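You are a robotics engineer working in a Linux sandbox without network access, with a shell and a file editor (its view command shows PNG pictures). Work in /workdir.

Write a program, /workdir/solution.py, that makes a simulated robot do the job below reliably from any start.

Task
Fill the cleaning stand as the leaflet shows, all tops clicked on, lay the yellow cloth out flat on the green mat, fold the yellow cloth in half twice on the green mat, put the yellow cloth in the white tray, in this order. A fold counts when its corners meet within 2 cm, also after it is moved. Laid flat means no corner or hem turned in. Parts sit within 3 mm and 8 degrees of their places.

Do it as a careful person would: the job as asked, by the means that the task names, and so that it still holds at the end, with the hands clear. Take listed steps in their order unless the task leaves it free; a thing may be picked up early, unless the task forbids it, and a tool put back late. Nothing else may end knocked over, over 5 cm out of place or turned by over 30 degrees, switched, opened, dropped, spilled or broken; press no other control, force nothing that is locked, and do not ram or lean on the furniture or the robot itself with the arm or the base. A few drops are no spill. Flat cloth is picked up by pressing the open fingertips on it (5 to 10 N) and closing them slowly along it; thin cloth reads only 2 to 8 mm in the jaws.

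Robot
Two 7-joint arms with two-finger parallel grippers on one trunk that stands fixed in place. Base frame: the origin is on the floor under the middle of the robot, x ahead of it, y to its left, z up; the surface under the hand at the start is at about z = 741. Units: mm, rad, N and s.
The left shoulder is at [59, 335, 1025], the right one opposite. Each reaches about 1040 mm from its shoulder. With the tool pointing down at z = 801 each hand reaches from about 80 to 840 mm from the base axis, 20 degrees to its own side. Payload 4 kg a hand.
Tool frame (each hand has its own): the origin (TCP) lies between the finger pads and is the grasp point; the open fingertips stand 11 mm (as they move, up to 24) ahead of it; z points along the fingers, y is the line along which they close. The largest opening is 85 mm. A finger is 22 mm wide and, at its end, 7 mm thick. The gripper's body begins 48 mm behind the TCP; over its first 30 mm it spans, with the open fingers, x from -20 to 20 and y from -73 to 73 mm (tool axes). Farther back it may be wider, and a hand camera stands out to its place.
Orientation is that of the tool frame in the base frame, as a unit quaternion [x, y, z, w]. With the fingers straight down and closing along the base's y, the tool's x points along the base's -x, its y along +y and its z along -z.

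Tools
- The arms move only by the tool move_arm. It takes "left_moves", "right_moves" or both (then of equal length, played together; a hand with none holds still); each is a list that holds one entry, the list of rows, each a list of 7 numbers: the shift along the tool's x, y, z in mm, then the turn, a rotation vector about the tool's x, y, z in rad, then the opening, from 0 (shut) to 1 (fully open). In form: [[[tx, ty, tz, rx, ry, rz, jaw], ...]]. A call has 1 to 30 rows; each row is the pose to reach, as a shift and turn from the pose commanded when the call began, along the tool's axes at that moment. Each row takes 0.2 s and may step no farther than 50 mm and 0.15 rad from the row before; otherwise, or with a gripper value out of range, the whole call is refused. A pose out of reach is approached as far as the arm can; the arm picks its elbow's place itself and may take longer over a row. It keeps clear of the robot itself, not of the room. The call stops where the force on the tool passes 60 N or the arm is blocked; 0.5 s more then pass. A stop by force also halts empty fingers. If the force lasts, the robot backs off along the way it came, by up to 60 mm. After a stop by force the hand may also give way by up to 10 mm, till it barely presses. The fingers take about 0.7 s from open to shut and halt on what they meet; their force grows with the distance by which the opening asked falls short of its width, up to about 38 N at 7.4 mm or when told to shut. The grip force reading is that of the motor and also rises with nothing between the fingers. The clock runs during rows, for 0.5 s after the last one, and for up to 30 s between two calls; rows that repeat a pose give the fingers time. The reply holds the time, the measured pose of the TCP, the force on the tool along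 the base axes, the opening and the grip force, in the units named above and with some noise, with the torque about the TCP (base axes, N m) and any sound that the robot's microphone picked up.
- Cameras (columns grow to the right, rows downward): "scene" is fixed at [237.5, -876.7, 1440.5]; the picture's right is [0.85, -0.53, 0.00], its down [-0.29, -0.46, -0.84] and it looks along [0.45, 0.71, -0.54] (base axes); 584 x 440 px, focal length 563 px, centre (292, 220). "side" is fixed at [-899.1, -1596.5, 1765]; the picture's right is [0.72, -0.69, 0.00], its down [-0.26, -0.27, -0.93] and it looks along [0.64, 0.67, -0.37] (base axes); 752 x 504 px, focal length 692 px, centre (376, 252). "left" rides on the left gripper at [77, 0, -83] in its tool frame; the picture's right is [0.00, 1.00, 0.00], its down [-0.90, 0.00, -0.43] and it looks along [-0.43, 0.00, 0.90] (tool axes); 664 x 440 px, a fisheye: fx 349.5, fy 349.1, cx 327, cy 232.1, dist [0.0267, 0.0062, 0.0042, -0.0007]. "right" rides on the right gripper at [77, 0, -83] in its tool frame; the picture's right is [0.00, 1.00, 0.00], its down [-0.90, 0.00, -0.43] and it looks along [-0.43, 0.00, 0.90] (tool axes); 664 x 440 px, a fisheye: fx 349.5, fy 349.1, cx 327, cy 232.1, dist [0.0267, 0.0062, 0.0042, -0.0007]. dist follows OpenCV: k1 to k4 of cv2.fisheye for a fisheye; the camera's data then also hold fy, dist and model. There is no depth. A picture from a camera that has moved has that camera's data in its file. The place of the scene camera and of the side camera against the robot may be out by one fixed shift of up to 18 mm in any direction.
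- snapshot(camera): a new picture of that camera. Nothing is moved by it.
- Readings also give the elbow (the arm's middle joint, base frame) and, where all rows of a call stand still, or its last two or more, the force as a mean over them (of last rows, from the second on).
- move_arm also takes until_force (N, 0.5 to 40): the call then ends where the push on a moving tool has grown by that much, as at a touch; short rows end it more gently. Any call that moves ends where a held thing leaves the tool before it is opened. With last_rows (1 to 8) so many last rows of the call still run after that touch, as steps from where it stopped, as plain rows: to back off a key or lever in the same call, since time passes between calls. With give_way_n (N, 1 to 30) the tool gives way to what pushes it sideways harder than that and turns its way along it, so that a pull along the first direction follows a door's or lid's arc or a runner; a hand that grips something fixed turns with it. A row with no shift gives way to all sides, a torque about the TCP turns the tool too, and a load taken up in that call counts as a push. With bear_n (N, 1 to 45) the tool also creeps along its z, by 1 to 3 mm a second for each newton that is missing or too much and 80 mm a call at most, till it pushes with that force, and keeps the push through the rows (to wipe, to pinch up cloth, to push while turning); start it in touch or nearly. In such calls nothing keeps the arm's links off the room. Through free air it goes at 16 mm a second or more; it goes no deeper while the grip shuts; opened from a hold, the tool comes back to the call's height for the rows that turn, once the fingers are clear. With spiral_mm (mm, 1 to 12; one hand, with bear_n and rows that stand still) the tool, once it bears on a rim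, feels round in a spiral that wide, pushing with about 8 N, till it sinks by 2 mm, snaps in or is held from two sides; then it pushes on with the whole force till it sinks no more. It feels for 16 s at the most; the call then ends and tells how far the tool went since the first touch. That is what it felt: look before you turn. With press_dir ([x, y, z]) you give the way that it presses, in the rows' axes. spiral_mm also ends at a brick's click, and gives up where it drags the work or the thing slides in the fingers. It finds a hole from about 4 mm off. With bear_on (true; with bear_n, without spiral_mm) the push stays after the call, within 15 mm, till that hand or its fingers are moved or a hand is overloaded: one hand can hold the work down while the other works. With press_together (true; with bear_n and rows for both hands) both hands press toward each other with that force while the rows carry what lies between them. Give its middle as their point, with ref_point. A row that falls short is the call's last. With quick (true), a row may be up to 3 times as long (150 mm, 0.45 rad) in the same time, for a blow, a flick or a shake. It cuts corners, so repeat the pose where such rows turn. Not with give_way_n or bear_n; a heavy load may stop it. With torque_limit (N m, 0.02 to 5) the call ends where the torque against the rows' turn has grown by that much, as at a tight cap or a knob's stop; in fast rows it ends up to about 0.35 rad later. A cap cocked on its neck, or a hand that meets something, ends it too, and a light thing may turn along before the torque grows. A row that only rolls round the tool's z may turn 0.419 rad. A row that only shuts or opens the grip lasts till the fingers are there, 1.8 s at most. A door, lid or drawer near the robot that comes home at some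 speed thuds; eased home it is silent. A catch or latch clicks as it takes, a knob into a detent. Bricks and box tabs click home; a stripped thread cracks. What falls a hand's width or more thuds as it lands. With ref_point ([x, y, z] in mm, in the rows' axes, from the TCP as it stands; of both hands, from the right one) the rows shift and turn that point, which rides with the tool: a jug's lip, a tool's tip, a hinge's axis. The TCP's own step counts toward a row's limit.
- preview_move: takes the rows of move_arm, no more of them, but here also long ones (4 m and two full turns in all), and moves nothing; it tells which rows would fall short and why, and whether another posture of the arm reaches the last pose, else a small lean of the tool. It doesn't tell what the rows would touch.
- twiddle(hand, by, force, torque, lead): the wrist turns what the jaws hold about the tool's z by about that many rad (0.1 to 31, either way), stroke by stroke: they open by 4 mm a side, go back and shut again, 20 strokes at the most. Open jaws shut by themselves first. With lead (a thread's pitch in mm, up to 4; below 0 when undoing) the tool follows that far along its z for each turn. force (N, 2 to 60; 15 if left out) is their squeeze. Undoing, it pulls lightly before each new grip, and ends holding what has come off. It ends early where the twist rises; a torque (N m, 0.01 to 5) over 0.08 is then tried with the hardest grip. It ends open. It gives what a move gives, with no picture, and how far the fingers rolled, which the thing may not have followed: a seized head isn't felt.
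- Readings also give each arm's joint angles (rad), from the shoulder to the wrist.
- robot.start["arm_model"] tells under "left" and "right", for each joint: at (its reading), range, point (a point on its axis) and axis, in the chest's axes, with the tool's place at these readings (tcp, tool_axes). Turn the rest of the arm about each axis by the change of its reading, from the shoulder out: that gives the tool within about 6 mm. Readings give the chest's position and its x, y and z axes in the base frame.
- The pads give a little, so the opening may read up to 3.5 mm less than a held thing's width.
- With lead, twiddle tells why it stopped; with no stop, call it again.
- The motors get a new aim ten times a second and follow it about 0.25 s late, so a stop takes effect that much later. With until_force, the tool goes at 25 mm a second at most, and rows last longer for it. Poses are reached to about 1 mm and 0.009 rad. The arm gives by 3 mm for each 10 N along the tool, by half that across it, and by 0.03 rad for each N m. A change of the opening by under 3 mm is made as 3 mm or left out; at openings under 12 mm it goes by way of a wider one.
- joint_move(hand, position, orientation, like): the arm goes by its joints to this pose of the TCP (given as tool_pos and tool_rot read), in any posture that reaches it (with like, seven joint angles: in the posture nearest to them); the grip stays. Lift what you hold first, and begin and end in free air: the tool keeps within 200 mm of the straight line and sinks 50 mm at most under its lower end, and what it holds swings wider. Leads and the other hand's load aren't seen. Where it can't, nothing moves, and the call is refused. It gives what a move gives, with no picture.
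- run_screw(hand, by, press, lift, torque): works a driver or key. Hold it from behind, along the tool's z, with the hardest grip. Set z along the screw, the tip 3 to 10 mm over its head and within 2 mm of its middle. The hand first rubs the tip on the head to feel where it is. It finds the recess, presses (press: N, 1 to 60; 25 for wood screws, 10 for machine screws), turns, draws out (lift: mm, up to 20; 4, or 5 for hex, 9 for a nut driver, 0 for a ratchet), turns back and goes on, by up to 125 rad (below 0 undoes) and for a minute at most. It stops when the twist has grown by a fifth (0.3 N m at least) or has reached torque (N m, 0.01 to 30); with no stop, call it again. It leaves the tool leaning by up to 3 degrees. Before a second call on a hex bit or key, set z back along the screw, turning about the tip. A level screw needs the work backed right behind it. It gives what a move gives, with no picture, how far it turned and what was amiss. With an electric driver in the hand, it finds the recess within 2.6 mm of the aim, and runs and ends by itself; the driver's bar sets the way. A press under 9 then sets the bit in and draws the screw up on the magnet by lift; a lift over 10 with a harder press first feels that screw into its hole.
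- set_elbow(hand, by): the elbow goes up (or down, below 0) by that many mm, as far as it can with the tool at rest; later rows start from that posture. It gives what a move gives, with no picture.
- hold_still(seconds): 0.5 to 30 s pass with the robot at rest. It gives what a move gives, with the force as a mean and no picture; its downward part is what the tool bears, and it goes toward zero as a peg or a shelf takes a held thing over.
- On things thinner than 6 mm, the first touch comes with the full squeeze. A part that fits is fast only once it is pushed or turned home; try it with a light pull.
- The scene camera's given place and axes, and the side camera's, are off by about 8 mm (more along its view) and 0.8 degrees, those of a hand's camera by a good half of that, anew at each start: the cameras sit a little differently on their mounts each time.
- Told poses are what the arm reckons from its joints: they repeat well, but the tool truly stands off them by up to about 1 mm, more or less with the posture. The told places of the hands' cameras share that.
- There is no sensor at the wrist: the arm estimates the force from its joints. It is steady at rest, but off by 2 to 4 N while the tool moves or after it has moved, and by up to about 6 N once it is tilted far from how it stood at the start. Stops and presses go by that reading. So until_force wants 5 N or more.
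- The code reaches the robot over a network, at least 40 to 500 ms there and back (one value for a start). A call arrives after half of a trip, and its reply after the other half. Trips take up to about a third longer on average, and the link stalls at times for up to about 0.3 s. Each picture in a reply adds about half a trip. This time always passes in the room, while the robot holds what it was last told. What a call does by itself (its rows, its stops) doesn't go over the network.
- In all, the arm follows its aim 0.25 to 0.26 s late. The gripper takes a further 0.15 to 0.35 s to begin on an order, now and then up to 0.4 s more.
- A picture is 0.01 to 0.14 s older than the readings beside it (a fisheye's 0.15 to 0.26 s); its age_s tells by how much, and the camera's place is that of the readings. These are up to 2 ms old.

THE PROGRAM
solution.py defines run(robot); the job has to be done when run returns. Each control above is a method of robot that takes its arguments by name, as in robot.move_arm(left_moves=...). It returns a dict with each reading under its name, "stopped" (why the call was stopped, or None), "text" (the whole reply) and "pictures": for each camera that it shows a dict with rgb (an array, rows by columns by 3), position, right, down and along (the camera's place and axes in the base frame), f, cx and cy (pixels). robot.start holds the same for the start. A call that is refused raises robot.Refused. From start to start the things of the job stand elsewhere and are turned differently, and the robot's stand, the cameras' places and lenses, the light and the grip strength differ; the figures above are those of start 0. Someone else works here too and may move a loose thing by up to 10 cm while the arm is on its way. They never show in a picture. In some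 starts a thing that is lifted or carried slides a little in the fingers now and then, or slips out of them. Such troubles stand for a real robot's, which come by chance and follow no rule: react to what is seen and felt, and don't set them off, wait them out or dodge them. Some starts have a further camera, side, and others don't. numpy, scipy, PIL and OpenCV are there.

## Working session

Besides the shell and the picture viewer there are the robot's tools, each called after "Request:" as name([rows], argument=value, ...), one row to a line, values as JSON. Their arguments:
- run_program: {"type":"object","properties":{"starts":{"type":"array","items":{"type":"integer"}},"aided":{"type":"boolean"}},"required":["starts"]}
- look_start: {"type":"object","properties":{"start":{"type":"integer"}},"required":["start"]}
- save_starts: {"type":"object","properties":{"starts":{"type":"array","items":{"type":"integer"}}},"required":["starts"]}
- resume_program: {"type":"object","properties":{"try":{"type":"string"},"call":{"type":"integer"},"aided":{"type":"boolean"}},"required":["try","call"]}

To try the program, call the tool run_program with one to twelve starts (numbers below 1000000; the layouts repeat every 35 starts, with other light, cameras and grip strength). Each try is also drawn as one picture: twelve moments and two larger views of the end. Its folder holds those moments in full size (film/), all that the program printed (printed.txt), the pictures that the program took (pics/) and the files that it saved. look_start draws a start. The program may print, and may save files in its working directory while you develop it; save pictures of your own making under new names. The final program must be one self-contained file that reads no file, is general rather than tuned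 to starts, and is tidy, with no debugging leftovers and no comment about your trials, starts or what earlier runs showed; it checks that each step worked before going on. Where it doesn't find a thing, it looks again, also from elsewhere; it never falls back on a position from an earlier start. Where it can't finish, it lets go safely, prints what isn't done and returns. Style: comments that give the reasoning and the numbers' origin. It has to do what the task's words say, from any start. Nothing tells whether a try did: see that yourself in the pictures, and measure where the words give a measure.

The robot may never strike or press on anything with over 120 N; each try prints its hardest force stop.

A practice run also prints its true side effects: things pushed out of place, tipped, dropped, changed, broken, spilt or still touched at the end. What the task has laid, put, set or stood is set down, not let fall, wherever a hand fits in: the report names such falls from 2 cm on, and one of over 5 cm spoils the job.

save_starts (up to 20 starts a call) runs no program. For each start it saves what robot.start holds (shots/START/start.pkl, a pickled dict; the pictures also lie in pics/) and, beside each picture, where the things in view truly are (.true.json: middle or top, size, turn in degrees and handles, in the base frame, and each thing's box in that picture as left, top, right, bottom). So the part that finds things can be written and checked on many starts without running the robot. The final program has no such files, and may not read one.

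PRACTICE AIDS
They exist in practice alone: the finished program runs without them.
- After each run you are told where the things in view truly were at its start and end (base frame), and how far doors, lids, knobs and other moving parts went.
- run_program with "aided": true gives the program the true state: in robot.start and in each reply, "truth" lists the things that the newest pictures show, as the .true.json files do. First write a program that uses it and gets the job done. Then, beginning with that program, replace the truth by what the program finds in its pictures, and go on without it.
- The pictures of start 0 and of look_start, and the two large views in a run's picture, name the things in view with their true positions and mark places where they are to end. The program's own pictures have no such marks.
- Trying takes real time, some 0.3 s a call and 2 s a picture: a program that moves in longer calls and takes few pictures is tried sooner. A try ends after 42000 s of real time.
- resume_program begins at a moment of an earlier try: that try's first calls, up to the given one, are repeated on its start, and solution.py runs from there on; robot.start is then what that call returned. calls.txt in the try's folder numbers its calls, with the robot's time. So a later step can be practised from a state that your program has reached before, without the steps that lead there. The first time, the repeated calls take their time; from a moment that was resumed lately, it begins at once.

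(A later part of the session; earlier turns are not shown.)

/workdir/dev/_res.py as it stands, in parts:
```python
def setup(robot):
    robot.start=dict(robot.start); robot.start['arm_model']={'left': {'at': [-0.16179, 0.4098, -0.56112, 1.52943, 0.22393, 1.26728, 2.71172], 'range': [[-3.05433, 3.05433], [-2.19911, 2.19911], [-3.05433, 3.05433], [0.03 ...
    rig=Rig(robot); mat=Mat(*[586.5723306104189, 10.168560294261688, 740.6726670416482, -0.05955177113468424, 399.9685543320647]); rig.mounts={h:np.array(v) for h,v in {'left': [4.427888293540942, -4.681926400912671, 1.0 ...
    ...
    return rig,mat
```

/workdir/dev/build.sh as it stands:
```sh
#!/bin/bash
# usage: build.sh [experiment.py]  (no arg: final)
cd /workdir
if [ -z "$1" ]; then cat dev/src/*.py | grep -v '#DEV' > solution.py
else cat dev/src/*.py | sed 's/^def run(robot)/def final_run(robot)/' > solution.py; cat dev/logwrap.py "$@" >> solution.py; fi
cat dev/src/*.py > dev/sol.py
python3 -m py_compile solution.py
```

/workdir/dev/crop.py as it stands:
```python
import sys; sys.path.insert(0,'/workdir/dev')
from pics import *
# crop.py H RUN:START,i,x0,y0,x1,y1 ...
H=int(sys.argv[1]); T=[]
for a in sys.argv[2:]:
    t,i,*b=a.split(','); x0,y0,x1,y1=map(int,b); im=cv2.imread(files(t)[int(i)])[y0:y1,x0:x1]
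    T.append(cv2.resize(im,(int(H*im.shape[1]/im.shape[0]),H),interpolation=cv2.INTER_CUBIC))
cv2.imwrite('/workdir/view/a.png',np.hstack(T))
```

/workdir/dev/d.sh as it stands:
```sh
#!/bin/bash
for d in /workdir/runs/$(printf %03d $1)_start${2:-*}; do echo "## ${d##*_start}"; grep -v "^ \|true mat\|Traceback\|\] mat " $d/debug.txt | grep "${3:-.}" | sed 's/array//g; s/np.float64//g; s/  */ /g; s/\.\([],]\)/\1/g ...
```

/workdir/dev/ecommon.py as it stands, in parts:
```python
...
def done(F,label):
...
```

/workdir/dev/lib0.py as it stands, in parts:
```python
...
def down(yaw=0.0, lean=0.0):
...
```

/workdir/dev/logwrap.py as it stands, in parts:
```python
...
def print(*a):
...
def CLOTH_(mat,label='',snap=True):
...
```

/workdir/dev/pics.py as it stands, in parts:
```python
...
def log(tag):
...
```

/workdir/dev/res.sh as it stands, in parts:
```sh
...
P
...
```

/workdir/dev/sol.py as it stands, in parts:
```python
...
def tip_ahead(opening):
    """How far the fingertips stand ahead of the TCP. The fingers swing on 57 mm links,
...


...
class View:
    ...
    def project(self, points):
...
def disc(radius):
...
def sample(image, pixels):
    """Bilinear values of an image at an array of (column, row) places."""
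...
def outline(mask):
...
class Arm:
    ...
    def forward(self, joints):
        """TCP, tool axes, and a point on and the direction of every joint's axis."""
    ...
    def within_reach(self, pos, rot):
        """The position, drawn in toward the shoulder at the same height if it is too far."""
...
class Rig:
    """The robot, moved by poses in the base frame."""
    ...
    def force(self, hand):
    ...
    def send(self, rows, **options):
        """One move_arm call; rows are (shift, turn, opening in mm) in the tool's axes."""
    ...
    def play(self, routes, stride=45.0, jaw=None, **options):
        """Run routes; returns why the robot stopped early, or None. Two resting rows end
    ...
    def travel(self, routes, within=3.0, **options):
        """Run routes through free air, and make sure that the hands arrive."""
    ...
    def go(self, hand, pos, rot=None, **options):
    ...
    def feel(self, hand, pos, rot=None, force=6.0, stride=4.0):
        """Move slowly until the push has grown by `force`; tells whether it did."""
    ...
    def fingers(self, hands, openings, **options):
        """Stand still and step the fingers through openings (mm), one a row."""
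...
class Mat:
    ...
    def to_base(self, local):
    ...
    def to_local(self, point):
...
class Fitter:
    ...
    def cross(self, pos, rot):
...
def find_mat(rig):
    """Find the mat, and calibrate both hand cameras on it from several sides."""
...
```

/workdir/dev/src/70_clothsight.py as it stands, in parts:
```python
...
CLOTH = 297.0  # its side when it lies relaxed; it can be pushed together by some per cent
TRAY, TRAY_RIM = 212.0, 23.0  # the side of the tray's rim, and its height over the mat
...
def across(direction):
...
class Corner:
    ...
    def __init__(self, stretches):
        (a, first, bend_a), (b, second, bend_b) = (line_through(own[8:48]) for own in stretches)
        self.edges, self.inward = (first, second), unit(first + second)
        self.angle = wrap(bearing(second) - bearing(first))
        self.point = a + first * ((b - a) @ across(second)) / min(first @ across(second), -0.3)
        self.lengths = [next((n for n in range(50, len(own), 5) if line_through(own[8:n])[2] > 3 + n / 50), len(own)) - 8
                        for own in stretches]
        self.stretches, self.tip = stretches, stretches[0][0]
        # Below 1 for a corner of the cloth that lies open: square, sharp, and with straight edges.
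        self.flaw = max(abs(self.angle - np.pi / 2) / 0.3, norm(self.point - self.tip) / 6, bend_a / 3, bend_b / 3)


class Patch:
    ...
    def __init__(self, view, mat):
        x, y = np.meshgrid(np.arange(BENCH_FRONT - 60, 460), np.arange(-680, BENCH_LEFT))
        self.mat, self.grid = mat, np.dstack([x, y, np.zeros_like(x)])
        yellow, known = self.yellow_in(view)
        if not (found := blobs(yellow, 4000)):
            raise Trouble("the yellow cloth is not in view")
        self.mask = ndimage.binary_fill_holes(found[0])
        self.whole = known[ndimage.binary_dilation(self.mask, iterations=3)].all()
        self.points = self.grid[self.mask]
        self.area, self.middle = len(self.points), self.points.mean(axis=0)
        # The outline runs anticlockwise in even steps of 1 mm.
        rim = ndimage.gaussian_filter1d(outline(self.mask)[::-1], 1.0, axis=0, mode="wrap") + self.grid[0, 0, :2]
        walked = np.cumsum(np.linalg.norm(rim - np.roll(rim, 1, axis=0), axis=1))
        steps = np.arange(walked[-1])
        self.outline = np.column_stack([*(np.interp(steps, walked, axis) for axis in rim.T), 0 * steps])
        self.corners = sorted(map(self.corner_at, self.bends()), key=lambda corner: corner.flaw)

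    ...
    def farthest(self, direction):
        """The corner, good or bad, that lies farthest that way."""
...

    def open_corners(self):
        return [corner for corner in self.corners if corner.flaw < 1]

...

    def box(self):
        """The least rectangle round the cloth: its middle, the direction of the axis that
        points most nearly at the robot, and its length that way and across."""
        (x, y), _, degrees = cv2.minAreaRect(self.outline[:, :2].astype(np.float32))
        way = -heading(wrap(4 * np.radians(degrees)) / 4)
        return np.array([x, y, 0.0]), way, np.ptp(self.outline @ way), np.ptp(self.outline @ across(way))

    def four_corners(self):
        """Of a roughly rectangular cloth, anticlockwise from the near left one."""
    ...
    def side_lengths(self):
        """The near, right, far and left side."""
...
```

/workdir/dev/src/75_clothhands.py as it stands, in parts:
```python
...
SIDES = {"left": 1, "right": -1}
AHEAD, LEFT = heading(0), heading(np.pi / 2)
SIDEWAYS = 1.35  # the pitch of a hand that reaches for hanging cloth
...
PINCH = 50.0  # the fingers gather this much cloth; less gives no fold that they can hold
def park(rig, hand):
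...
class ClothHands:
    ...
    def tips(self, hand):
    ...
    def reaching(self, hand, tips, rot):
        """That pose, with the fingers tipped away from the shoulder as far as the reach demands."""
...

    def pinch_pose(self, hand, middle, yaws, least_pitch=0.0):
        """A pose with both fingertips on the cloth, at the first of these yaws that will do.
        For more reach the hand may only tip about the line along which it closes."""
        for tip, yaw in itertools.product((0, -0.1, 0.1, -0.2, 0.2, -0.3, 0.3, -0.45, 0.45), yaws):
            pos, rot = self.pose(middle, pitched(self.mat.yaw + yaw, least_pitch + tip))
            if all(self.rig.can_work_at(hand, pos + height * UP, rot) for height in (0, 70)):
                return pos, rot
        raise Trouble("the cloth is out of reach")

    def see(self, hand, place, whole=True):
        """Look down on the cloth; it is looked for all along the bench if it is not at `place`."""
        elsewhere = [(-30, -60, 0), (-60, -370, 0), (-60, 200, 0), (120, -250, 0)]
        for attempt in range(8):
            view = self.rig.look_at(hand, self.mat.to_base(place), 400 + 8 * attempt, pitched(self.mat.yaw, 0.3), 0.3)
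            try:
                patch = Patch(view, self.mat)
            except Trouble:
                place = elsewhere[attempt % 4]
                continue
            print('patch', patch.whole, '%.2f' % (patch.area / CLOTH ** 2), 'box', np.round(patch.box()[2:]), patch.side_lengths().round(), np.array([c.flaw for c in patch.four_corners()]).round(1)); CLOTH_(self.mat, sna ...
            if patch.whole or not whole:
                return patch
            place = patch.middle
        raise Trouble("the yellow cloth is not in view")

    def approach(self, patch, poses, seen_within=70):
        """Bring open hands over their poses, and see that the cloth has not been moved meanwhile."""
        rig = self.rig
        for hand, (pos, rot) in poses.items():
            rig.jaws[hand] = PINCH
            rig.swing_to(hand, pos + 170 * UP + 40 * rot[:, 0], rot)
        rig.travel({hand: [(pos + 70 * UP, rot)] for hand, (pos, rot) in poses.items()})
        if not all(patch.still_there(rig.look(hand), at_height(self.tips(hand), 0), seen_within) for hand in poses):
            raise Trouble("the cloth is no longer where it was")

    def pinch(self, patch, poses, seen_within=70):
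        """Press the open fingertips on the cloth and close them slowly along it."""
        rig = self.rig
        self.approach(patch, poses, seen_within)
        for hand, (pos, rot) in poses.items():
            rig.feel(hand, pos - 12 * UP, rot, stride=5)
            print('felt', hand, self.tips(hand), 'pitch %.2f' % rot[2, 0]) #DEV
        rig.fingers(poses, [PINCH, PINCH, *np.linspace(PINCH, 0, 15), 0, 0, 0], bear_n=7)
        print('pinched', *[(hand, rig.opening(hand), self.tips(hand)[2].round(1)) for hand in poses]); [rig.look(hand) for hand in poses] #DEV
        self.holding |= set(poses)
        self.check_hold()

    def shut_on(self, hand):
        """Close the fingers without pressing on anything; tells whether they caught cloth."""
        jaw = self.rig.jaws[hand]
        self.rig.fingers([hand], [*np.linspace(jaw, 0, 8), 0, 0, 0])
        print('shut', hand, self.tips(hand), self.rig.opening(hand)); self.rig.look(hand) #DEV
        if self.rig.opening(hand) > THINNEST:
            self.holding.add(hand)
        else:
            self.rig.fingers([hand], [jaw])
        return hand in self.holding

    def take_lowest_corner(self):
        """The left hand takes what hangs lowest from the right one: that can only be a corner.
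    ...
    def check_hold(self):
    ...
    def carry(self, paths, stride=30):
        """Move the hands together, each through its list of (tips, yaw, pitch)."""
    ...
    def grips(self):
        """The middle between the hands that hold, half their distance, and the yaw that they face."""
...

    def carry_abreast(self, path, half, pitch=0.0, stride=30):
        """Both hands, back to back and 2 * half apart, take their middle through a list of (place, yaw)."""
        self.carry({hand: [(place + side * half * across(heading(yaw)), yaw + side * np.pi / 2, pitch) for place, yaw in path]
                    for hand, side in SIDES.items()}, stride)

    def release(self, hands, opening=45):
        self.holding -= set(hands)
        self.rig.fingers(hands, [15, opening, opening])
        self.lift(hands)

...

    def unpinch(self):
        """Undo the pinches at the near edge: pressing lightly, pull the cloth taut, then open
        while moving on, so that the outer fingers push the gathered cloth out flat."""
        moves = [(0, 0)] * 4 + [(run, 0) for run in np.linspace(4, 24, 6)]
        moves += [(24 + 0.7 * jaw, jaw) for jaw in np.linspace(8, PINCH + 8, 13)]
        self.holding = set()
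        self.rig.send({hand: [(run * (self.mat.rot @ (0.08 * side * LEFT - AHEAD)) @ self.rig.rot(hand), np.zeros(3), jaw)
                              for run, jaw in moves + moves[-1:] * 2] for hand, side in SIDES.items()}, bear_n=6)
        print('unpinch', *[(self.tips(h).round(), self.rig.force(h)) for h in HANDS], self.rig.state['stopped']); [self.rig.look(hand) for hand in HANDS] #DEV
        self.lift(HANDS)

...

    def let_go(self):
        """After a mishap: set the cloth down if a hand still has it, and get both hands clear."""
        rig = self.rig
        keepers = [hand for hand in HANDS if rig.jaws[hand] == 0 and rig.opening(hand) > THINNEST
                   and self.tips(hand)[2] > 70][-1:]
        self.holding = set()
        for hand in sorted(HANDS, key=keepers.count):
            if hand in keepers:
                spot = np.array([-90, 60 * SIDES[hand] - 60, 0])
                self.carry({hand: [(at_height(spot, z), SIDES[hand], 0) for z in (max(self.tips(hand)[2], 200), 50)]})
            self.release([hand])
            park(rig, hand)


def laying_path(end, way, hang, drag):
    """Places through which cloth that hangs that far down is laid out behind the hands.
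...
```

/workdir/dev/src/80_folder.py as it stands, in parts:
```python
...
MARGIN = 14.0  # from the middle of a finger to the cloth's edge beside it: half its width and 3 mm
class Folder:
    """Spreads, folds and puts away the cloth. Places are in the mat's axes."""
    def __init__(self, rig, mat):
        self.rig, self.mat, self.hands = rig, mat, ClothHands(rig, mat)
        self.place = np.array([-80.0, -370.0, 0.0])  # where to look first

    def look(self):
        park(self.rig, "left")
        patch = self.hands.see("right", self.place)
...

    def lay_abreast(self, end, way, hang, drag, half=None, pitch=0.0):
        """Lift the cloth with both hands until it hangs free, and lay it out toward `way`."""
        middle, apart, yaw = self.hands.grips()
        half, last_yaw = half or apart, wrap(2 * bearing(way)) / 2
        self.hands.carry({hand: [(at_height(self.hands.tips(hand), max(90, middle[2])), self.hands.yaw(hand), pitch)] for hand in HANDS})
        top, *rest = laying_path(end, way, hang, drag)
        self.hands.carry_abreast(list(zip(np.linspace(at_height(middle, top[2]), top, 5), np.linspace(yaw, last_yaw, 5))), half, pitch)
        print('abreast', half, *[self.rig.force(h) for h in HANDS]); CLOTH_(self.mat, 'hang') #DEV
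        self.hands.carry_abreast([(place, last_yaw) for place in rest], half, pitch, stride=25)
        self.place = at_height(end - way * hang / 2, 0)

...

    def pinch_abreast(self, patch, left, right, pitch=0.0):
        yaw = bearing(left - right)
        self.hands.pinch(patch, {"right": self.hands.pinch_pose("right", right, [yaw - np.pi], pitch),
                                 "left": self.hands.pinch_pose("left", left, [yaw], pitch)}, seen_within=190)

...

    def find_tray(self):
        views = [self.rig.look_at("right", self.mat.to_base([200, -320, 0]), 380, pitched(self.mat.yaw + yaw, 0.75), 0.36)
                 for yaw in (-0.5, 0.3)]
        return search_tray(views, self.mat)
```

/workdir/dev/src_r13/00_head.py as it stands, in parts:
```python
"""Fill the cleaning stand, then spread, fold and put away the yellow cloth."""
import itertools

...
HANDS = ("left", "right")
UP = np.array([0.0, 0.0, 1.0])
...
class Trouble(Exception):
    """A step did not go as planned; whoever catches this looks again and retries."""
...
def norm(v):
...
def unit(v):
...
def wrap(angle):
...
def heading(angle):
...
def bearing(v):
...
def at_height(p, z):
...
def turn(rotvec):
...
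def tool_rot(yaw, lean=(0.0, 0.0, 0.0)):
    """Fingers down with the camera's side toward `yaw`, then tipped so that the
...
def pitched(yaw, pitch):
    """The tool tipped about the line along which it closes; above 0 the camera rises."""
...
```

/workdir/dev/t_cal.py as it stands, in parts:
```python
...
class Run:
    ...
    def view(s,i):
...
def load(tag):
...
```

View /workdir/view/a.png

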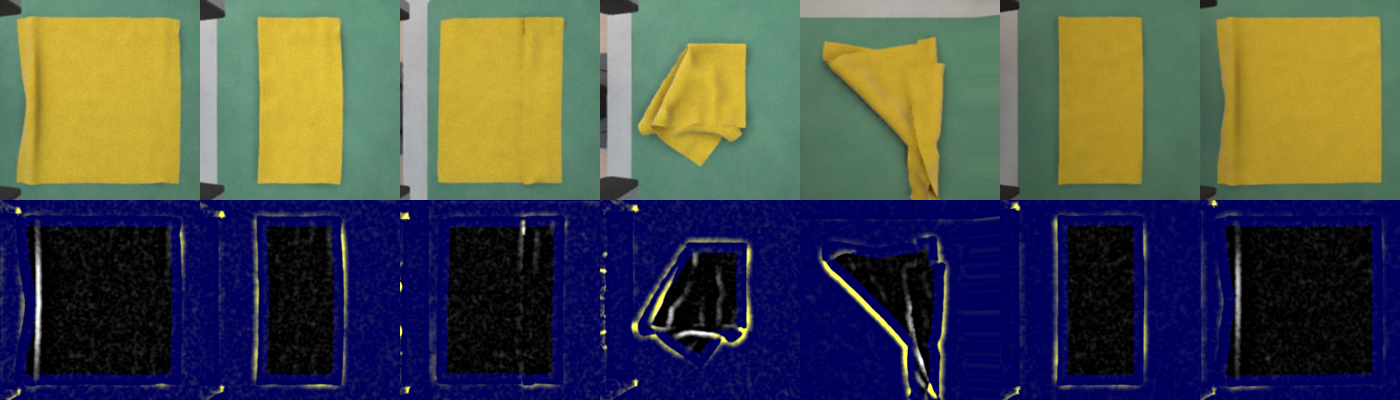

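```bash
cd /workdir; python3 - <<'E'
import re
p='dev/src/70_clothsight.py'; s=open(p).read()
a=s.index("    def open_corners"); b=s.index("    def box(self)")
s=s[:a]+'''    def next_corner(self, held):
        """Of the corners on the robot's side, the outermost as seen from the held one at the left.
        No cloth lies beyond the line between the two, where it would stay draped over it."""
        far = [corner for corner in self.corners if norm(corner.tip - at_height(held, 0)) > 130]
        return min(far or [self.farthest(-LEFT)], key=lambda corner: bearing(across(corner.tip - held)))

    def creases(self):
        """The area of narrow shadows well inside the outline; smooth cloth has none."""
        light = sample(np.log(self.view.value + 0.05), self.view.project(self.mat.to_base(self.grid)))
        shadow = cv2.morphologyEx(cv2.GaussianBlur(light, (0, 0), 1.5), cv2.MORPH_BLACKHAT, disc(7))
        return np.sum((shadow > 0.08) & (ndimage.distance_transform_edt(self.mask) > 20))

    def is_folded(self, times):
        """Whether this is the cloth folded in half so many times. Edges that miss each other by
        20 mm add 10 mm to the length, and the fold's bulge adds about 4 more."""
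        _, _, *size = self.box()
        flaw = max(corner.flaw for corner in self.four_corners())
        if times == 0:
            return flaw < 1 and self.side_lengths().min() > 0.96 * CLOTH and self.area > 0.95 * CLOTH ** 2
        excess = np.sort(size) - [CLOTH / 2, CLOTH / times]
        print('folded?', times, excess, self.area / np.prod(size), self.creases(), flaw) #DEV
        return -8 < excess.min() and excess.max() < 15 and self.area > 0.9 * np.prod(size) and self.creases() < 200

    def overhang(self, centre, yaw, half):
        """How far the cloth reaches out of a square."""
        return np.abs((self.outline - centre) @ turn(yaw * UP)).max() - half

'''+s[b:]
s=s.replace("self.mat, self.grid = mat, np.dstack","self.view, self.mat, self.grid = view, mat, np.dstack")
s=re.sub(r"        self.lengths = .*?stretches\]\n","",s,flags=re.S)
s=s.replace("self.stretches, self.tip = stretches, stretches[0][0]","self.tip = stretches[0][0]")
open(p,'w').write(s)

p='dev/src/75_clothhands.py'; s=open(p).read()
s=s.replace("400 + 8 * attempt, pitched(self.mat.yaw, 0.3), 0.3)","410 + 8 * attempt, pitched(self.mat.yaw, 0.25), 0.23)")
s=s.replace('''    def pinch_pose(self, hand, middle, yaws, least_pitch=0.0):''','''    def pinch_pose(self, hand, middle, yaws):''').replace("least_pitch + tip","tip")
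s=s.replace('''    def approach(self, patch, poses, seen_within=70):''','''    def approach(self, patch, poses, seen_within, opening=PINCH):''').replace("rig.jaws[hand] = PINCH\n","rig.jaws[hand] = opening\n")
a=s.index("    def pinch(self"); b=s.index("    def shut_on")
s=s[:a]+'''    def touch(self, hand, pos, rot):
        self.rig.go(hand, pos + 30 * UP, rot)
        self.rig.feel(hand, pos - 24 * UP, rot, stride=5)
        print('felt', hand, self.tips(hand), 'pitch %.2f' % rot[2, 0]) #DEV

    def pinch(self, patch, poses, seen_within=190):
        """Press the open fingertips on the cloth and close them slowly along it.
        Of layers that lie flat on each other, this takes the top one alone."""
        rig = self.rig
        self.approach(patch, poses, seen_within)
        for hand, pose in poses.items():
            self.touch(hand, *pose)
        rig.fingers(poses, [PINCH, PINCH, *np.linspace(PINCH, 0, 15), 0, 0, 0], bear_n=7)
        print('pinched', *[(hand, rig.opening(hand), self.tips(hand)[2].round(1)) for hand in poses]); [rig.look(hand) for hand in poses] #DEV
        self.holding |= set(poses)
        self.check_hold()

    def pinch_edge(self, patch, hand, edge, inward, depth, layers):
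        """A pinch that takes all layers: one finger pins them down `depth` inside their edge,
        and the other, lower by their thickness, sweeps in along the mat."""
        opening, way = depth + 11, self.mat.rot @ inward
        pos, rot = self.pinch_pose(hand, edge + (depth - opening / 2) * inward, [bearing(inward) - np.pi / 2])
        rolled = turn(np.cross(way, UP) * 1.05 * layers / opening) @ rot
        pose = pos + tip_ahead(opening) * (rot - rolled)[:, 2], rolled
        self.approach(patch, {hand: pose}, 150, opening)
        self.touch(hand, *pose)
        self.rig.send({hand: [((opening - jaw) / 2 * way @ self.rig.rot(hand), np.zeros(3), jaw)
                              for jaw in (opening, opening, *np.linspace(opening, 0, 15), 0, 0, 0)]}, bear_n=7)
        print('edge pinched', hand, self.rig.opening(hand), self.tips(hand)); self.rig.look(hand); CLOTH_(self.mat, snap=False) #DEV
        self.holding.add(hand)
        self.check_hold()

'''+s[b:]
a=s.index("    def release("); b=s.index("    def unpinch")
s=s[:a]+'''    def widen(self, half):
        """Draw the hands apart till they are 2 * half apart, or the cloth is taut."""
        _, apart, yaw = self.grips()

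        def routes(run):
            return {hand: [(self.rig.pos(hand) + side * run * across(heading(self.mat.yaw + yaw)), self.rig.rot(hand))]
                    for hand, side in SIDES.items()}

        if half > apart + 3 and self.rig.play(routes(half - apart), stride=3, until_force=7):
            self.rig.travel(routes(-6), within=8)
        print('widen', half, apart, self.grips()[1]) #DEV
        self.check_hold()

    def release(self, hands, opening=45):
        self.holding -= set(hands)
        self.rig.fingers(hands, [15, opening, opening])
        self.lift(hands)

    def lift(self, hands):
        """Draw the fingers back along themselves, then rise clear of all that stands on the bench."""
        routes = {}
        for hand in hands:
            pos, rot = self.rig.pose(hand)
            pos = pos - 45 * rot[:, 2]
            routes[hand] = [(self.rig.arms[hand].within_reach(own, rot), rot)
                            for own in (pos, at_height(pos, max(pos[2], self.mat.centre[2] + 195)))]
        self.rig.travel(routes, within=15, stride=30)

    def slide(self, ways, moves, **options):
        """Move hands from where they are, each along its way, through (run, rise, opening)."""
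        self.holding = set()
        self.rig.send({hand: [((run * self.mat.rot @ way + rise * UP) @ self.rig.rot(hand), np.zeros(3), jaw)
                              for run, rise, jaw in moves] for hand, way in ways.items()}, **options)
        print('slid', *[(self.tips(h).round(), self.rig.force(h)) for h in ways], self.rig.state['stopped']); [self.rig.look(hand) for hand in ways] #DEV
        self.lift(ways)

'''+s[b:]
a=s.index("    def unpinch"); b=s.index("    def let_go")
s=s[:a]+s[b:]
s+='''

def towing_path(start, way, end, last_way):
    """Places and directions for a hand that tows the folded cloth by a corner. It follows like a
    trailer with its axle 160 mm behind the hand, so it is the axle that gets a smooth (Bezier) curve."""
    first, last = at_height(start, 0) - 160 * way, end - (160 + 90) * last_way
    reach, share = 0.36 * norm(last - first), np.linspace(0, 1, 11)[1:, None]
    points = np.array([first, first + reach * way, last - reach * last_way, last])[:, None]
    while len(points) > 2:
        points = (1 - share) * points[:-1] + share * points[1:]
    ways = unit(points[1] - points[0])
    return [*zip((1 - share) * points[0] + share * points[1] + 160 * ways, ways),
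            *((end - run * last_way, last_way) for run in (45, 0))]
'''
open(p,'w').write(s)

p='dev/src/80_folder.py'; s=open(p).read()
s=s.replace("# where to look first\n","# where to look first\n        self.folds = None  # how often the cloth was folded since it lay flat\n        self.closed_way = heading(-np.pi / 4)  # from its middle to the corner where both folds meet\n")
a=s.index("    def lay_abreast"); b=s.index("    def pinch_abreast")
s=s[:a]+'''    def lay_abreast(self, end, way, hang, drag, half=0.0):
        """Lift the cloth with both hands until it hangs free, stretch it to twice `half` if it is
        held closer, and lay it out toward `way`; the left hand ends at `end`."""
        hands = self.hands
        middle, apart, yaw = hands.grips()
        hands.carry({hand: [(at_height(hands.tips(hand), max(90, middle[2])), hands.yaw(hand), 0)] for hand in HANDS})
        top = laying_path(end - max(half, apart) * LEFT, way, hang, drag)[0]
        hands.carry_abreast(list(zip(np.linspace(at_height(middle, top[2]), top, 5), np.linspace(yaw, 0, 5))), apart)
        hands.widen(half)
        half = hands.grips()[1] if half > apart else apart
        print('abreast', half, *[self.rig.force(h) for h in HANDS]); CLOTH_(self.mat, 'hang') #DEV
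        hands.carry_abreast([(place, 0) for place in laying_path(end - half * LEFT, way, hang, drag)[1:]], half, stride=25)
        self.place = at_height(end - half * LEFT - way * hang / 3, 0)

    def pluck(self, patch):
        """Take hold of a heap near its rim. A pinch pressed through several layers leaves a
        pucker that does not fall out, so the fingers first try for a pleat that stands up."""
        hands, poses = self.hands, []
        for angle in (2.0, 0.8, -0.4, 3.2, -1.6):
            rim = patch.outline[np.argmax(patch.outline @ heading(angle))]
            inward = patch.inward(rim)
            yaws = sorted(wrap(bearing(inward) + np.array([0, np.pi])), key=lambda yaw: abs(yaw + 0.3))
            with contextlib.suppress(Trouble):
                poses.append(hands.pinch_pose("right", rim + 30 * inward, yaws))
        for pos, rot in poses[:3]:
            hands.approach(patch, {"right": (pos, rot)}, 0)
            self.rig.go("right", pos + 12 * UP, rot, stride=12)
            if hands.shut_on("right"):
                return
            hands.lift(["right"])
        hands.pinch(patch, {"right": poses[0] if poses else hands.pinch_pose("right", patch.middle, [0])}, 70)

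    def take_corner(self, patch):
        """Hang the cloth up by any point, and end with a corner in the left hand, level with that."""
        hands = self.hands
        self.pluck(patch)
        hands.carry({"right": [(at_height(hands.tips("right"), 70), hands.yaw("right"), 0),
                               (at_height(patch.middle, 300), hands.yaw("right"), 0),
                               (at_height(self.mat.to_local([530, -130, 0]), 480), -np.pi / 2, 0)]})
        if not any(hands.take_lowest_corner() for _ in range(3)):
            raise Trouble("the fingers miss the hanging corner")
        middle, half, _ = hands.grips()
        angles = np.linspace(0.3, np.pi / 2, 5)
        hands.carry({hand: [(middle + side * (half - 8) * (np.sin(angle) * LEFT - np.cos(angle) * UP), yaw,
                             -SIDEWAYS * np.cos(angle) * (hand == "left"))
                            for angle, yaw in zip(angles, np.linspace(hands.yaw(hand), side * np.pi / 2, 5))]
                     for hand, side in SIDES.items()})

    def shake_out(self, patch):
        """Laid out by a corner and any other point, the cloth lies doubled and shows a neighbouring
        corner. The right hand changes over to that, and laid out by those two it lies open."""
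        hands, half = self.hands, 185
        self.take_corner(patch)
        for inset in (0, 0, 35, None):
            self.lay_abreast(np.array([45, 112, 45]), AHEAD, *((235, 100) if half > CLOTH / 2 else (255, 75)), half)
            hands.release(["right"])
            patch = hands.see("right", self.place - 40 * LEFT, whole=False)
            if patch.area > 0.68 * CLOTH ** 2 or inset is None:
                break
            held = at_height(hands.tips("left"), 0)
            corner = patch.next_corner(held)
            along = corner.edges[1]
            print('next', corner.tip, corner.flaw, norm(corner.tip - held), along @ unit(held - corner.tip)) #DEV
            # If the pinch caught two layers before, it now goes farther in, where only one is on top.
            grip = corner.tip + MARGIN * along + (6 + inset + PINCH / 2) * across(-along)
            hands.pinch(patch, {"right": hands.pinch_pose("right", grip, bearing(-along) + np.array([0, 0.3, 0.6, 0.9]))}, 70)
            half = CLOTH / 2 - 22 if norm(corner.tip - held) < CLOTH else 185
        hands.release(["left"])

'''+s[b:]
a=s.index("    def pinch_abreast"); b=s.index("    def find_tray")
s=s[:a]+'''    def pinch_abreast(self, patch, left, right):
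        yaw = bearing(left - right)
        self.hands.pinch(patch, {"right": self.hands.pinch_pose("right", right, [yaw - np.pi]),
                                 "left": self.hands.pinch_pose("left", left, [yaw])})

    def lay_flat(self, patch, left, right):
        """Take the near edge by its corners, and lay the cloth on the mat from the far side."""
        hands, along = self.hands, unit(right - left)
        inside = (8 + PINCH / 2) * across(along)
        self.pinch_abreast(patch, left + MARGIN * along + inside, right - MARGIN * along + inside)
        self.lay_abreast(np.array([-90, 125, 16]), -AHEAD, 255, 70)
        middle, half, _ = hands.grips()
        hands.carry_abreast([(at_height(middle, 3) + 9 * AHEAD, 0)], half, stride=5)
        # Pressing lightly, the hands pull the cloth taut and open while moving on, so
        # that the outer fingers draw out what they had gathered.
        moves = [(0, 0, 0)] * 4 + [(run, 0, 0) for run in np.linspace(4, 24, 6)]
        moves += [(24 + 0.7 * jaw, 0, jaw) for jaw in (*np.linspace(8, PINCH + 8, 13), PINCH + 8, PINCH + 8)]
        hands.slide({hand: 0.08 * side * LEFT - AHEAD for hand, side in SIDES.items()}, moves, bear_n=6)

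    def smooth(self, patch):
        """Draw out the ripple that stays in the middle of the near edge."""
        middle, way, _, _ = patch.box()
        edge = (patch.outline[np.abs((patch.outline - middle) @ across(way)) < 30] @ way).max()
        pose = self.hands.pinch_pose("right", middle + (edge - middle @ way - 2) * way, [bearing(-way)])
        self.hands.approach(patch, {"right": pose}, 190)
        self.hands.touch("right", *pose)
        self.hands.slide({"right": way}, [(run, 0, PINCH) for run in (0, 0, 0, 3, 6, 9, 12, 15, 15)], bear_n=6)

    def turn_over(self, patch):
        """Bring the far edge of a nearly flat cloth to the near side."""
        middle, way, length, width = patch.box()
        line = middle + (length / 2 - 70) * way
        left, right = (line - side * (width / 2 - MARGIN - 6) * across(way) for side in SIDES.values())
        self.pinch_abreast(patch, left, right)
        self.lay_abreast(np.array([10, 112, 45]), AHEAD, 210, 90)
        self.hands.release(HANDS)

    def spread(self, patch):
        """One step toward a flat cloth."""
        left, right = patch.four_corners()[:2]
        if max(left.flaw, right.flaw) < 1 and 0.93 * CLOTH < norm(left.point - right.point) < 1.05 * CLOTH:
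            self.lay_flat(patch, left.point, right.point)
        elif patch.area > 0.68 * CLOTH ** 2:
            self.turn_over(patch)
        else:
            self.shake_out(patch)

    def fold_once(self, patch):
        """Lifted by its middle line, the cloth hangs in two equal halves, and is laid down so."""
        near_left, near_right, far_right, far_left = (corner.point for corner in patch.four_corners())
        left, right = (near_left + far_left) / 2, (near_right + far_right) / 2
        along = unit(right - left)
        self.pinch_abreast(patch, left + MARGIN * along, right - MARGIN * along)
        self.lay_abreast(np.array([-42, 134, 8]), AHEAD, (CLOTH - PINCH) / 2, 70)
        # The fold stands between the fingers; as they open, the rear ones tip it over.
        self.hands.slide(dict.fromkeys(HANDS, AHEAD),
                         [(2, 0, 20), (6, 0, 40), (14, 0, 60), (24, 0, 60), (34, 2, 60), (44, 10, 60), (48, 30, 60)])

    def fold_again(self, patch):
        """The left hand takes the strip's right end by its middle and lays it on the left end."""
        hands, depth = self.hands, 40
        near_left, near_right, far_right, far_left = (corner.point for corner in patch.four_corners())
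        start, end = (near_right + far_right) / 2, (near_left + far_left) / 2
        way, radius = unit(end - start), norm(end - start) / 2 - depth
        park(self.rig, "right")
        hands.pinch_edge(patch, "left", start, way, depth, 2)
        # On the way the fingers roll to point back, so that the pinched end springs open forward.
        arc = [hands.reaching("left", (start + end) / 2 - radius * np.cos(angle) * way + (6 + 0.85 * radius * np.sin(angle)) * UP,
                              tool_rot(self.mat.yaw + bearing(way) - np.pi / 2, -0.3 * max(angle - 1, 0) * self.mat.rot @ way))
               for angle in np.linspace(0.2, 3.05, 13)]
        self.rig.travel({"left": arc}, stride=15)
        self.rig.look('left'); CLOTH_(self.mat, 'arc', False) #DEV
        hands.slide({"left": way}, [(0, 0, jaw) for jaw in (10, 20, 30, 40, 40, 40, 40, 40)]
                    + [(run, max(run - 30, 0) / 3, 40) for run in np.linspace(6, 60, 10)])
        self.place, self.closed_way = end - CLOTH / 4 * way, unit(across(-way) - way)
        # The end keeps some of the pinch's curl until it is patted down.
        self.rig.jaws["left"] = 0
        for corner in (near_left, far_left):
            pos, rot = hands.pinch_pose("left", corner + 16 * (unit(end - corner) - way), [0])
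            self.rig.go("left", pos + 80 * UP, rot)
            hands.touch("left", pos, rot)
            self.rig.go("left", pos + 60 * UP, rot, within=10)
        hands.lift(["left"])

    def put_away(self, patch, centre, yaw):
        """Hung up, the folded cloth would fall open. So it is towed, lying, by the corner
        where all its layers are joined, and enters the tray over one of its corners."""
        hands, corner = self.hands, patch.farthest(self.closed_way)
        way, last_way = unit(corner.point - patch.middle), heading(yaw - np.pi / 4)
        hands.pinch_edge(patch, "right", corner.point, -way, 32, 4)
        path = towing_path(hands.tips("right"), way, centre + 75 * last_way, last_way)
        heights = [TRAY_RIM + 17] * (len(path) - 1) + [TRAY_RIM]
        route = [(at_height(place, z), bearing(across(own)), 0) for (place, own), z in zip(path, heights)]
        self.place, self.closed_way = centre, last_way
        for part in (route[:4], route[4:7], route[7:10], route[10:]): hands.carry({"right": part}, stride=15); self.rig.look('right'); CLOTH_(self.mat, 'tow %s %.1f' % (hands.tips('right').round(), self.rig.opening('right')), False) #DEV
        route = route[-1:] #DEV
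        hands.carry({"right": route}, stride=15)
        hands.release(["right"], 30)

    def step(self):
        """Look at the cloth and do what comes next; tells whether all is done."""
        patch = self.look()
        on_mat = patch.overhang(np.zeros(3), 0, self.mat.half) < 5
        if self.folds == 2 and patch.is_folded(2):
            tray = self.find_tray()
            print('overhang', patch.overhang(*tray, TRAY / 2)) #DEV
            if patch.overhang(*tray, TRAY / 2) < 5:
                return True
            self.put_away(patch, *tray)
        elif self.folds == 1 and patch.is_folded(1) and on_mat:
            self.fold_again(patch)
            self.folds = 2
        elif self.folds is None and patch.is_folded(0) and patch.creases() > 200:
            self.smooth(patch)
            self.folds = 0
        elif patch.is_folded(0) and on_mat:
            print('FLAT', patch.creases()) #DEV
            self.fold_once(patch)
            self.folds = 1
        else:
            self.folds = None
            self.spread(patch)
        return False

'''+s[b:]
open(p,'w').write(s)
p='dev/src/75_clothhands.py'; s=open(p).read()
s=s.replace("def carry_abreast(self, path, half, pitch=0.0, stride=30)","def carry_abreast(self, path, half, stride=30)").replace("yaw + side * np.pi / 2, pitch) for place","yaw + side * np.pi / 2, 0) for place")
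open(p,'w').write(s)
E
sed -i 's/^import itertools/import contextlib\nimport itertools/' dev/src/00_head.py
cat > dev/e8.py <<'E'

def main(robot):
    rig=Rig(robot); mat=find_mat(rig); F=Folder(rig,mat)
    for k in range(11):
        try:
            print('=====',k,F.folds,rig.state['time_s'])
            if F.step(): print('DONE',k); return
        except Trouble as t:
            print('TROUBLE',t); F.hands.let_go()
E
cat > dev/e11.py <<'E'
def main(robot):
    rig,mat=setup(robot); F=Folder(rig,mat); F.place=np.array([-20,-10,0.])
    for k in range(5):
        print('=====',k,F.folds,rig.state['time_s'])
        if k and F.folds is None: break
        if F.step(): print('DONE',k); return
E
dev/res.sh 22:0 dev/e11.py
```

```text
(no output)
```

Request:
resume_program(try="022_start0", call=238, aided=true)

```text
start 0: the program ran to its end; ended at 950 s after 124 calls; force stops 0; side effects: cl cloth is still touched; picture: runs/029_start0/film.png
truly, at the start (base frame, mm): screen spray bottle middle [447.0, 433.0, 783.0], turned -11.0 degrees; dust blower bulb middle [584.0, 410.0, 780.0], turned -148.0 degrees; glue remover bottle middle [454.0, 357.0, 773.0], turned -65.0 degrees; swab tube middle [455.0, 510.0, 776.0], turned -33.0 degrees; lens brush middle [438.0, 301.0, 774.0], turned -79.0 degrees; spray cap middle [518.0, 258.0, 752.0], turned 13.0 degrees; blower nozzle middle [590.0, 303.0, 747.0], turned -52.0 degrees; dropper cap middle [519.0, 337.0, 748.0], turned -89.0 degrees; swab cap middle [444.0, 252.0, 748.0], turned 75.0 degrees; yellow cloth middle [495.0, -374.0, 758.0], its own corners [[580.0, -338.0, 740.0], [553.0, -418.0, 740.0], [424.0, -395.0, 740.0], [416.0, -272.0, 740.0]], 29% lying open; green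 mat top [586.0, 11.0, 741.0], turned -93.0 degrees; tray top [771.0, -354.0, 743.0], turned -55.0 degrees; cleaning stand middle [675.0, 336.0, 754.0], turned -93.0 degrees
truly, at the end (base frame, mm): screen spray bottle middle [447.0, 433.0, 783.0], turned -11.0 degrees; dust blower bulb middle [584.0, 410.0, 780.0], turned -148.0 degrees; glue remover bottle middle [454.0, 357.0, 773.0], turned -65.0 degrees; swab tube middle [455.0, 510.0, 776.0], turned -33.0 degrees; lens brush middle [438.0, 301.0, 774.0], turned -79.0 degrees; spray cap middle [518.0, 258.0, 752.0], turned 13.0 degrees; blower nozzle middle [590.0, 303.0, 747.0], turned -52.0 degrees; dropper cap middle [519.0, 337.0, 748.0], turned -89.0 degrees; swab cap middle [444.0, 252.0, 748.0], turned 75.0 degrees; yellow cloth middle [328.0, -168.0, 937.0], its own corners [[349.0, -189.0, 817.0], [324.0, -115.0, 877.0], [308.0, -105.0, 875.0], [375.0, -182.0, 826.0]], 13% lying open; green mat top [586.0, 11.0, 741.0], turned -93.0 degrees; tray top [771.0, -354.0, 743.0], turned -55.0 degrees
truly, parts that move: teal mailer left inner wall turns from 90 (shut) to 0 (open) degrees: 0 at the start, 0 to 0 on the way, 0 at the end; teal mailer left wall top turns from 90 (shut) to 0 (open) degrees: 0 at the start, 0 to 0 on the way, 0 at the end; teal mailer left front ear turns from 90 (shut) to 0 (open) degrees: -0 at the start, -0 to -0 on the way, -0 at the end; teal mailer left outer wall turns from 90 (shut) to 0 (open) degrees: 0 at the start, 0 to 0 on the way, 0 at the end; teal mailer left back ear turns from 90 (shut) to 0 (open) degrees: 0 at the start, 0 to 0 on the way, 0 at the end
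 in check_hold
    raise Trouble("the cloth is not in the fingers")
<run_path>.Trouble: the cloth is not in the fingers

real 653 s;
```

```bash
cd /workdir; dev/d.sh 29 0 . 170
```

```text
## 0
[0|p0] ===== 0 None 641.0
[5|p1] patch True 0.99 box [297. 305] [298. 295. 299. 296] [0.6 0.6 0.6 0.3]
[5|p1] CLOTH [[127, 137, 1], [123, -160, 1], [-169, -155, 1], [-167, 138, 1]] 0.99 t 645.2
[9|p2] still 0.7332123411978222 551
[11|p2] felt right [-154.59 -9.28 -0.64] pitch 0.00
[12|p2] slid (([-167, -9, -1]), ([ 4.8, -0.4, 6.2])) None
[14|p3] ===== 1 0 659.8
[19|p4] patch True 1.01 box [301. 298] [294. 297. 299. 297] [0.5 0.4 0.6 0.4]
[19|p4] CLOTH [[124, 136, 1], [121, -159, 1], [-174, -156, 1], [-170, 137, 1]] 1.0 t 665.0
[19|p4] FLAT 0
[25|p5] still 0.8290258449304175 503
[26|p6] still 0.5555555555555556 513
[28|p6] felt right [ -25.29 -145.53 -0.93] pitch 0.00
[30|p6] felt left [-22.56 122.94 -0.6 ] pitch 0.00
[31|p6] pinched ('right', 2.4, (2.0)) ('left', 2.4, (2.3))
[35|p8] widen 0.0 132.8935852769055 132.8935852769055
[35|p8] abreast 133.2703063612257 [ 0.5 -1.6 0.7] [ 1.4 -0.9 0.4]
[36|p9] CLOTH hang [[-227, 151, 44], [-226, -145, 46], [-239, -149, 45], [-232, 148, 45]] 0.09 t 701.1
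[38|p9] slid (([ 6, 134, 39]), ([1.6, 0.4, 0.9])) (([ 6, -134, 38]), ([0.6, 0.2, 1. ])) None
[41|p11] ===== 2 1 709.6
[46|p12] patch True 0.51 box [154. 302] [303. 151. 298. 149] [0.6 0.2 0.3 0.4]
[46|p12] CLOTH [[-170, 152, 1], [-171, -146, 3], [-174, -149, 5], [-174, 150, 3]] 0.51 t 724.3
[46|p12] folded? 1 [5.15 5.15] 0.9765204948106376 0 0.6430570752784053
[52|p13] still 1.8692307692307693 390
[54|p13] felt left [ -99.63 -135.09 -1.55] pitch -0.00
[55|p13] edge pinched left 2.4 [ -98.85 -113.06 2.12]
[56|p14] CLOTH [[-171, 151, 1], [-140, -136, 4], [-147, -147, 5], [-175, 144, 3]] 0.47 t 751.2
[59|p15] CLOTH arc [[-171, 151, 1], [-201, 1, 4], [-161, 100, 44], [-175, 145, 3]] 0.32 t 759.1
[60|p15] slid (([-100, 171, 25]), ([ 0. , -0.8, -0.2])) None
[65|p16] felt left [-158.96 137.05 4.06] pitch 0.00
[69|p16] felt left [-40.5 133.71 3.27] pitch 0.00
[71|p16] ===== 3 2 782.9
[76|p17] patch True 0.33 box [170. 225] [210. 165. 147. 151] [1.3 1.4 1.7 0.2]
[76|p17] CLOTH [[-171, 151, 1], [-201, 1, 4], [-155, 160, 4], [-176, 144, 3]] 0.32 t 799.5
[76|p17] folded? 2 [21.87 76.49] 0.7663073292078493 2885 1.656824021713342
[80|p18] still 0.0 0
[82|p18] shut right [-142.87 131.17 12. ] 0.0
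[89|p20] still 0.0 0
[91|p20] shut right [-47.78 125.89 12.27] 0.0
[98|p22] still 0.0 0
[100|p22] shut right [-54.37 16.27 12.15] 2.0
[116|p29] lowest {-1.6: (69.0), -0.9: (39.0)} 268.0 [ -19.27 -187.06 306. ]
[116|p29] CLOTH hanging [[-27, -165, 271], [-90, -123, 329], [-72, -85, 327], [-6, -137, 278]] 0.16 t 900.4
[118|p29] shut left [ -18.82 -204.63 291.93] 2.4
[124|p30] widen 185 91.85549082506867 115.73537438402991
<run_path>.Trouble: the cloth is not in the fingers
```

```bash
cd /workdir; python3 dev/crop.py 400 29:0,13,100,80,560,440 25:0,3,100,80,560,440 24:0,3,100,80,560,440; grep -n "" runs/029_start0/calls.txt | sed -n '278,286p'; python3 - <<'E'
import pickle
for run,a,b in ((29,53,56),(25,10,14),(24,8,12)):
  L=pickle.load(open('runs/0%d_start0/log.pkl'%run,'rb')); h='right' if run==24 else 'left'
  for i,(n,k,r) in enumerate(L):
    if n=='move_arm' and a<=i<b: print(run,i,r['time_s'],r[h+'_opening'],r[h+'_tool_pos'],r[h+'_tool_rot'],r[h+'_contact_force'],r[h+'_ft_torque'])
E
```

```text
278:278 707.5 s snapshot
279:279 709.6 s move_arm
280:280 716.9 s joint_move
281:281 718.4 s move_arm
282:282 722.8 s joint_move
283:283 724.3 s move_arm
284:284 724.5 s snapshot
285:285 731.2 s joint_move
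286:286 732.1 s move_arm
29 53 744.2 51.1 [478.4, -119.6, 793.9] [0.999, -0.029, 0.001, -0.02] [-1.9, 0.4, -1.8] [0.25, -0.33, -0.14]
29 54 746.5 51.1 [479.0, -119.7, 763.1] [0.999, -0.029, 0.001, -0.02] [1.1, 0.0, 0.8] [0.22, 0.24, -0.02]
29 55 751.2 2.4 [481.0, -97.7, 766.8] [0.999, -0.03, 0.003, -0.019] [0.8, -3.5, 5.7] [0.43, 0.05, 0.14]
25 10 721.5 52.0 [526.3, -134.9, 785.6] [0.999, -0.03, 0.001, -0.021] [0.6, -0.5, -0.8] [0.51, 0.09, -0.05]
25 11 723.8 52.0 [525.8, -134.7, 762.7] [0.999, -0.03, 0.001, -0.02] [0.5, -0.3, 1.1] [0.41, 0.29, 0.12]
25 13 728.8 4.0 [528.1, -111.7, 767.0] [0.999, -0.03, 0.0, -0.016] [0.1, -2.1, 5.6] [0.13, -0.02, -0.06]
24 8 710.2 52.4 [525.7, -134.8, 785.7] [0.999, -0.032, 0.001, -0.021] [1.2, -1.2, 0.5] [0.19, 0.31, -0.01]
24 9 712.3 52.4 [526.7, -134.5, 762.6] [0.999, -0.032, 0.001, -0.02] [0.4, -0.6, 1.8] [0.15, 0.19, 0.01]
24 11 717.2 5.2 [529.5, -110.8, 766.5] [0.999, -0.029, 0.003, -0.021] [0.6, -2.1, 5.8] [0.08, 0.03, 0.02]
```

View /workdir/view/a.png

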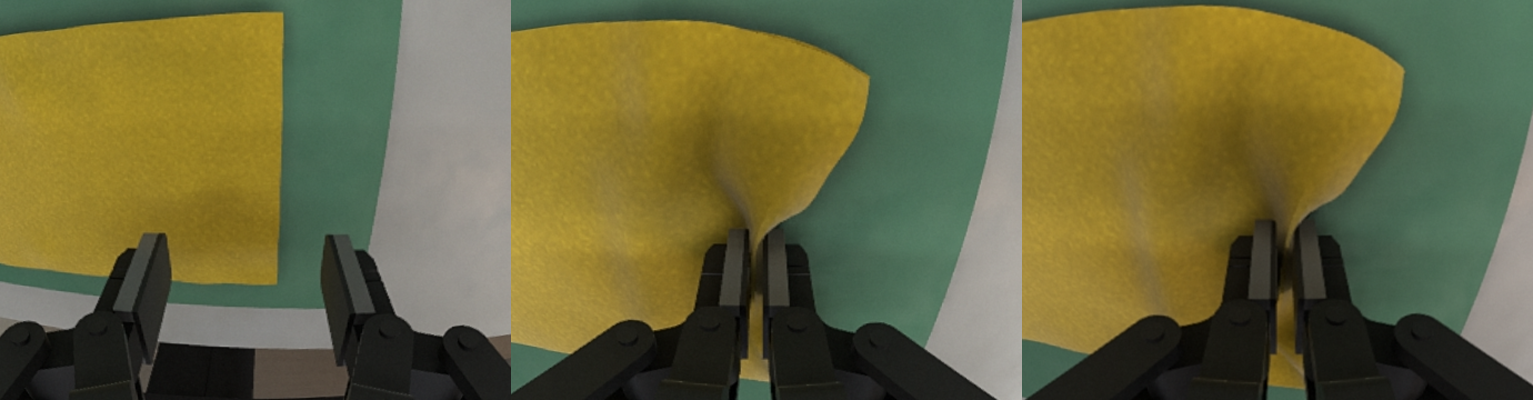

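```bash
cd /workdir; python3 dev/crop.py 400 29:0,14,100,0,600,440 29:0,15,100,0,600,440 29:0,17,100,0,560,340
```

```text
(no output)
```

View /workdir/view/a.png

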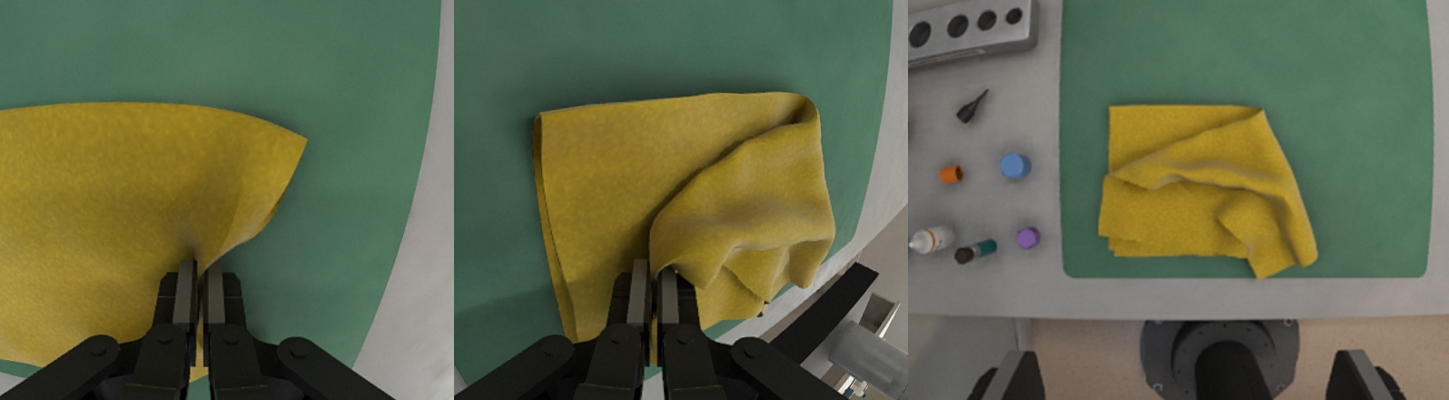

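```bash
cd /workdir
sed -i 's/for jaw in (opening, opening, \*np.linspace(opening, 0, 15), 0, 0, 0)\]}, bear_n=7)/for jaw in (opening, opening, *np.linspace(opening, 0, 15), 0, 0, 0)]}, bear_n=force)/; s/def pinch_edge(self, patch, hand, edge, inward, depth, layers)/def pinch_edge(self, patch, hand, edge, inward, depth, layers, force=7)/' dev/src/75_clothhands.py
cat > dev/e12.py <<'E'
def main(robot):
    rig,mat=setup(robot); F=Folder(rig,mat); H=F.hands; F.place=np.array([-100,0,0.])
    for k,(depth,lay,force) in enumerate(TRIALS):
        if k%2==0: P=F.look()
        nl,nr,fr,fl=(c.point for c in P.four_corners()); a,b=(nr+fr)/2,(nl+fl)/2
        if k%2: a,b=b,a
        way=unit(b-a); pp=H.pinch_pose
        H.pinch_pose=lambda h,m,y:pp(h,m,[wrap(2*y[0])/2]); P.still_there=lambda *a:True
        H.pinch_edge(P,'right',a,way,depth,lay,force); H.pinch_pose=pp; print('TRIAL',depth,lay,force,rig.opening('right'))
        H.slide({'right':-way},[(j/2,1,j) for j in np.linspace(6,depth+10,9)]+[(depth/2+5,1,depth+10)]*3); CLOTH_(mat,'after',False)
TRIALS=[(52,2,7),(40,1,12),(52,1,12),(52,1,12),(40,1,12),(52,2,7)]
E
dev/res.sh 22:0 dev/e12.py
```

```text
(no output)
```

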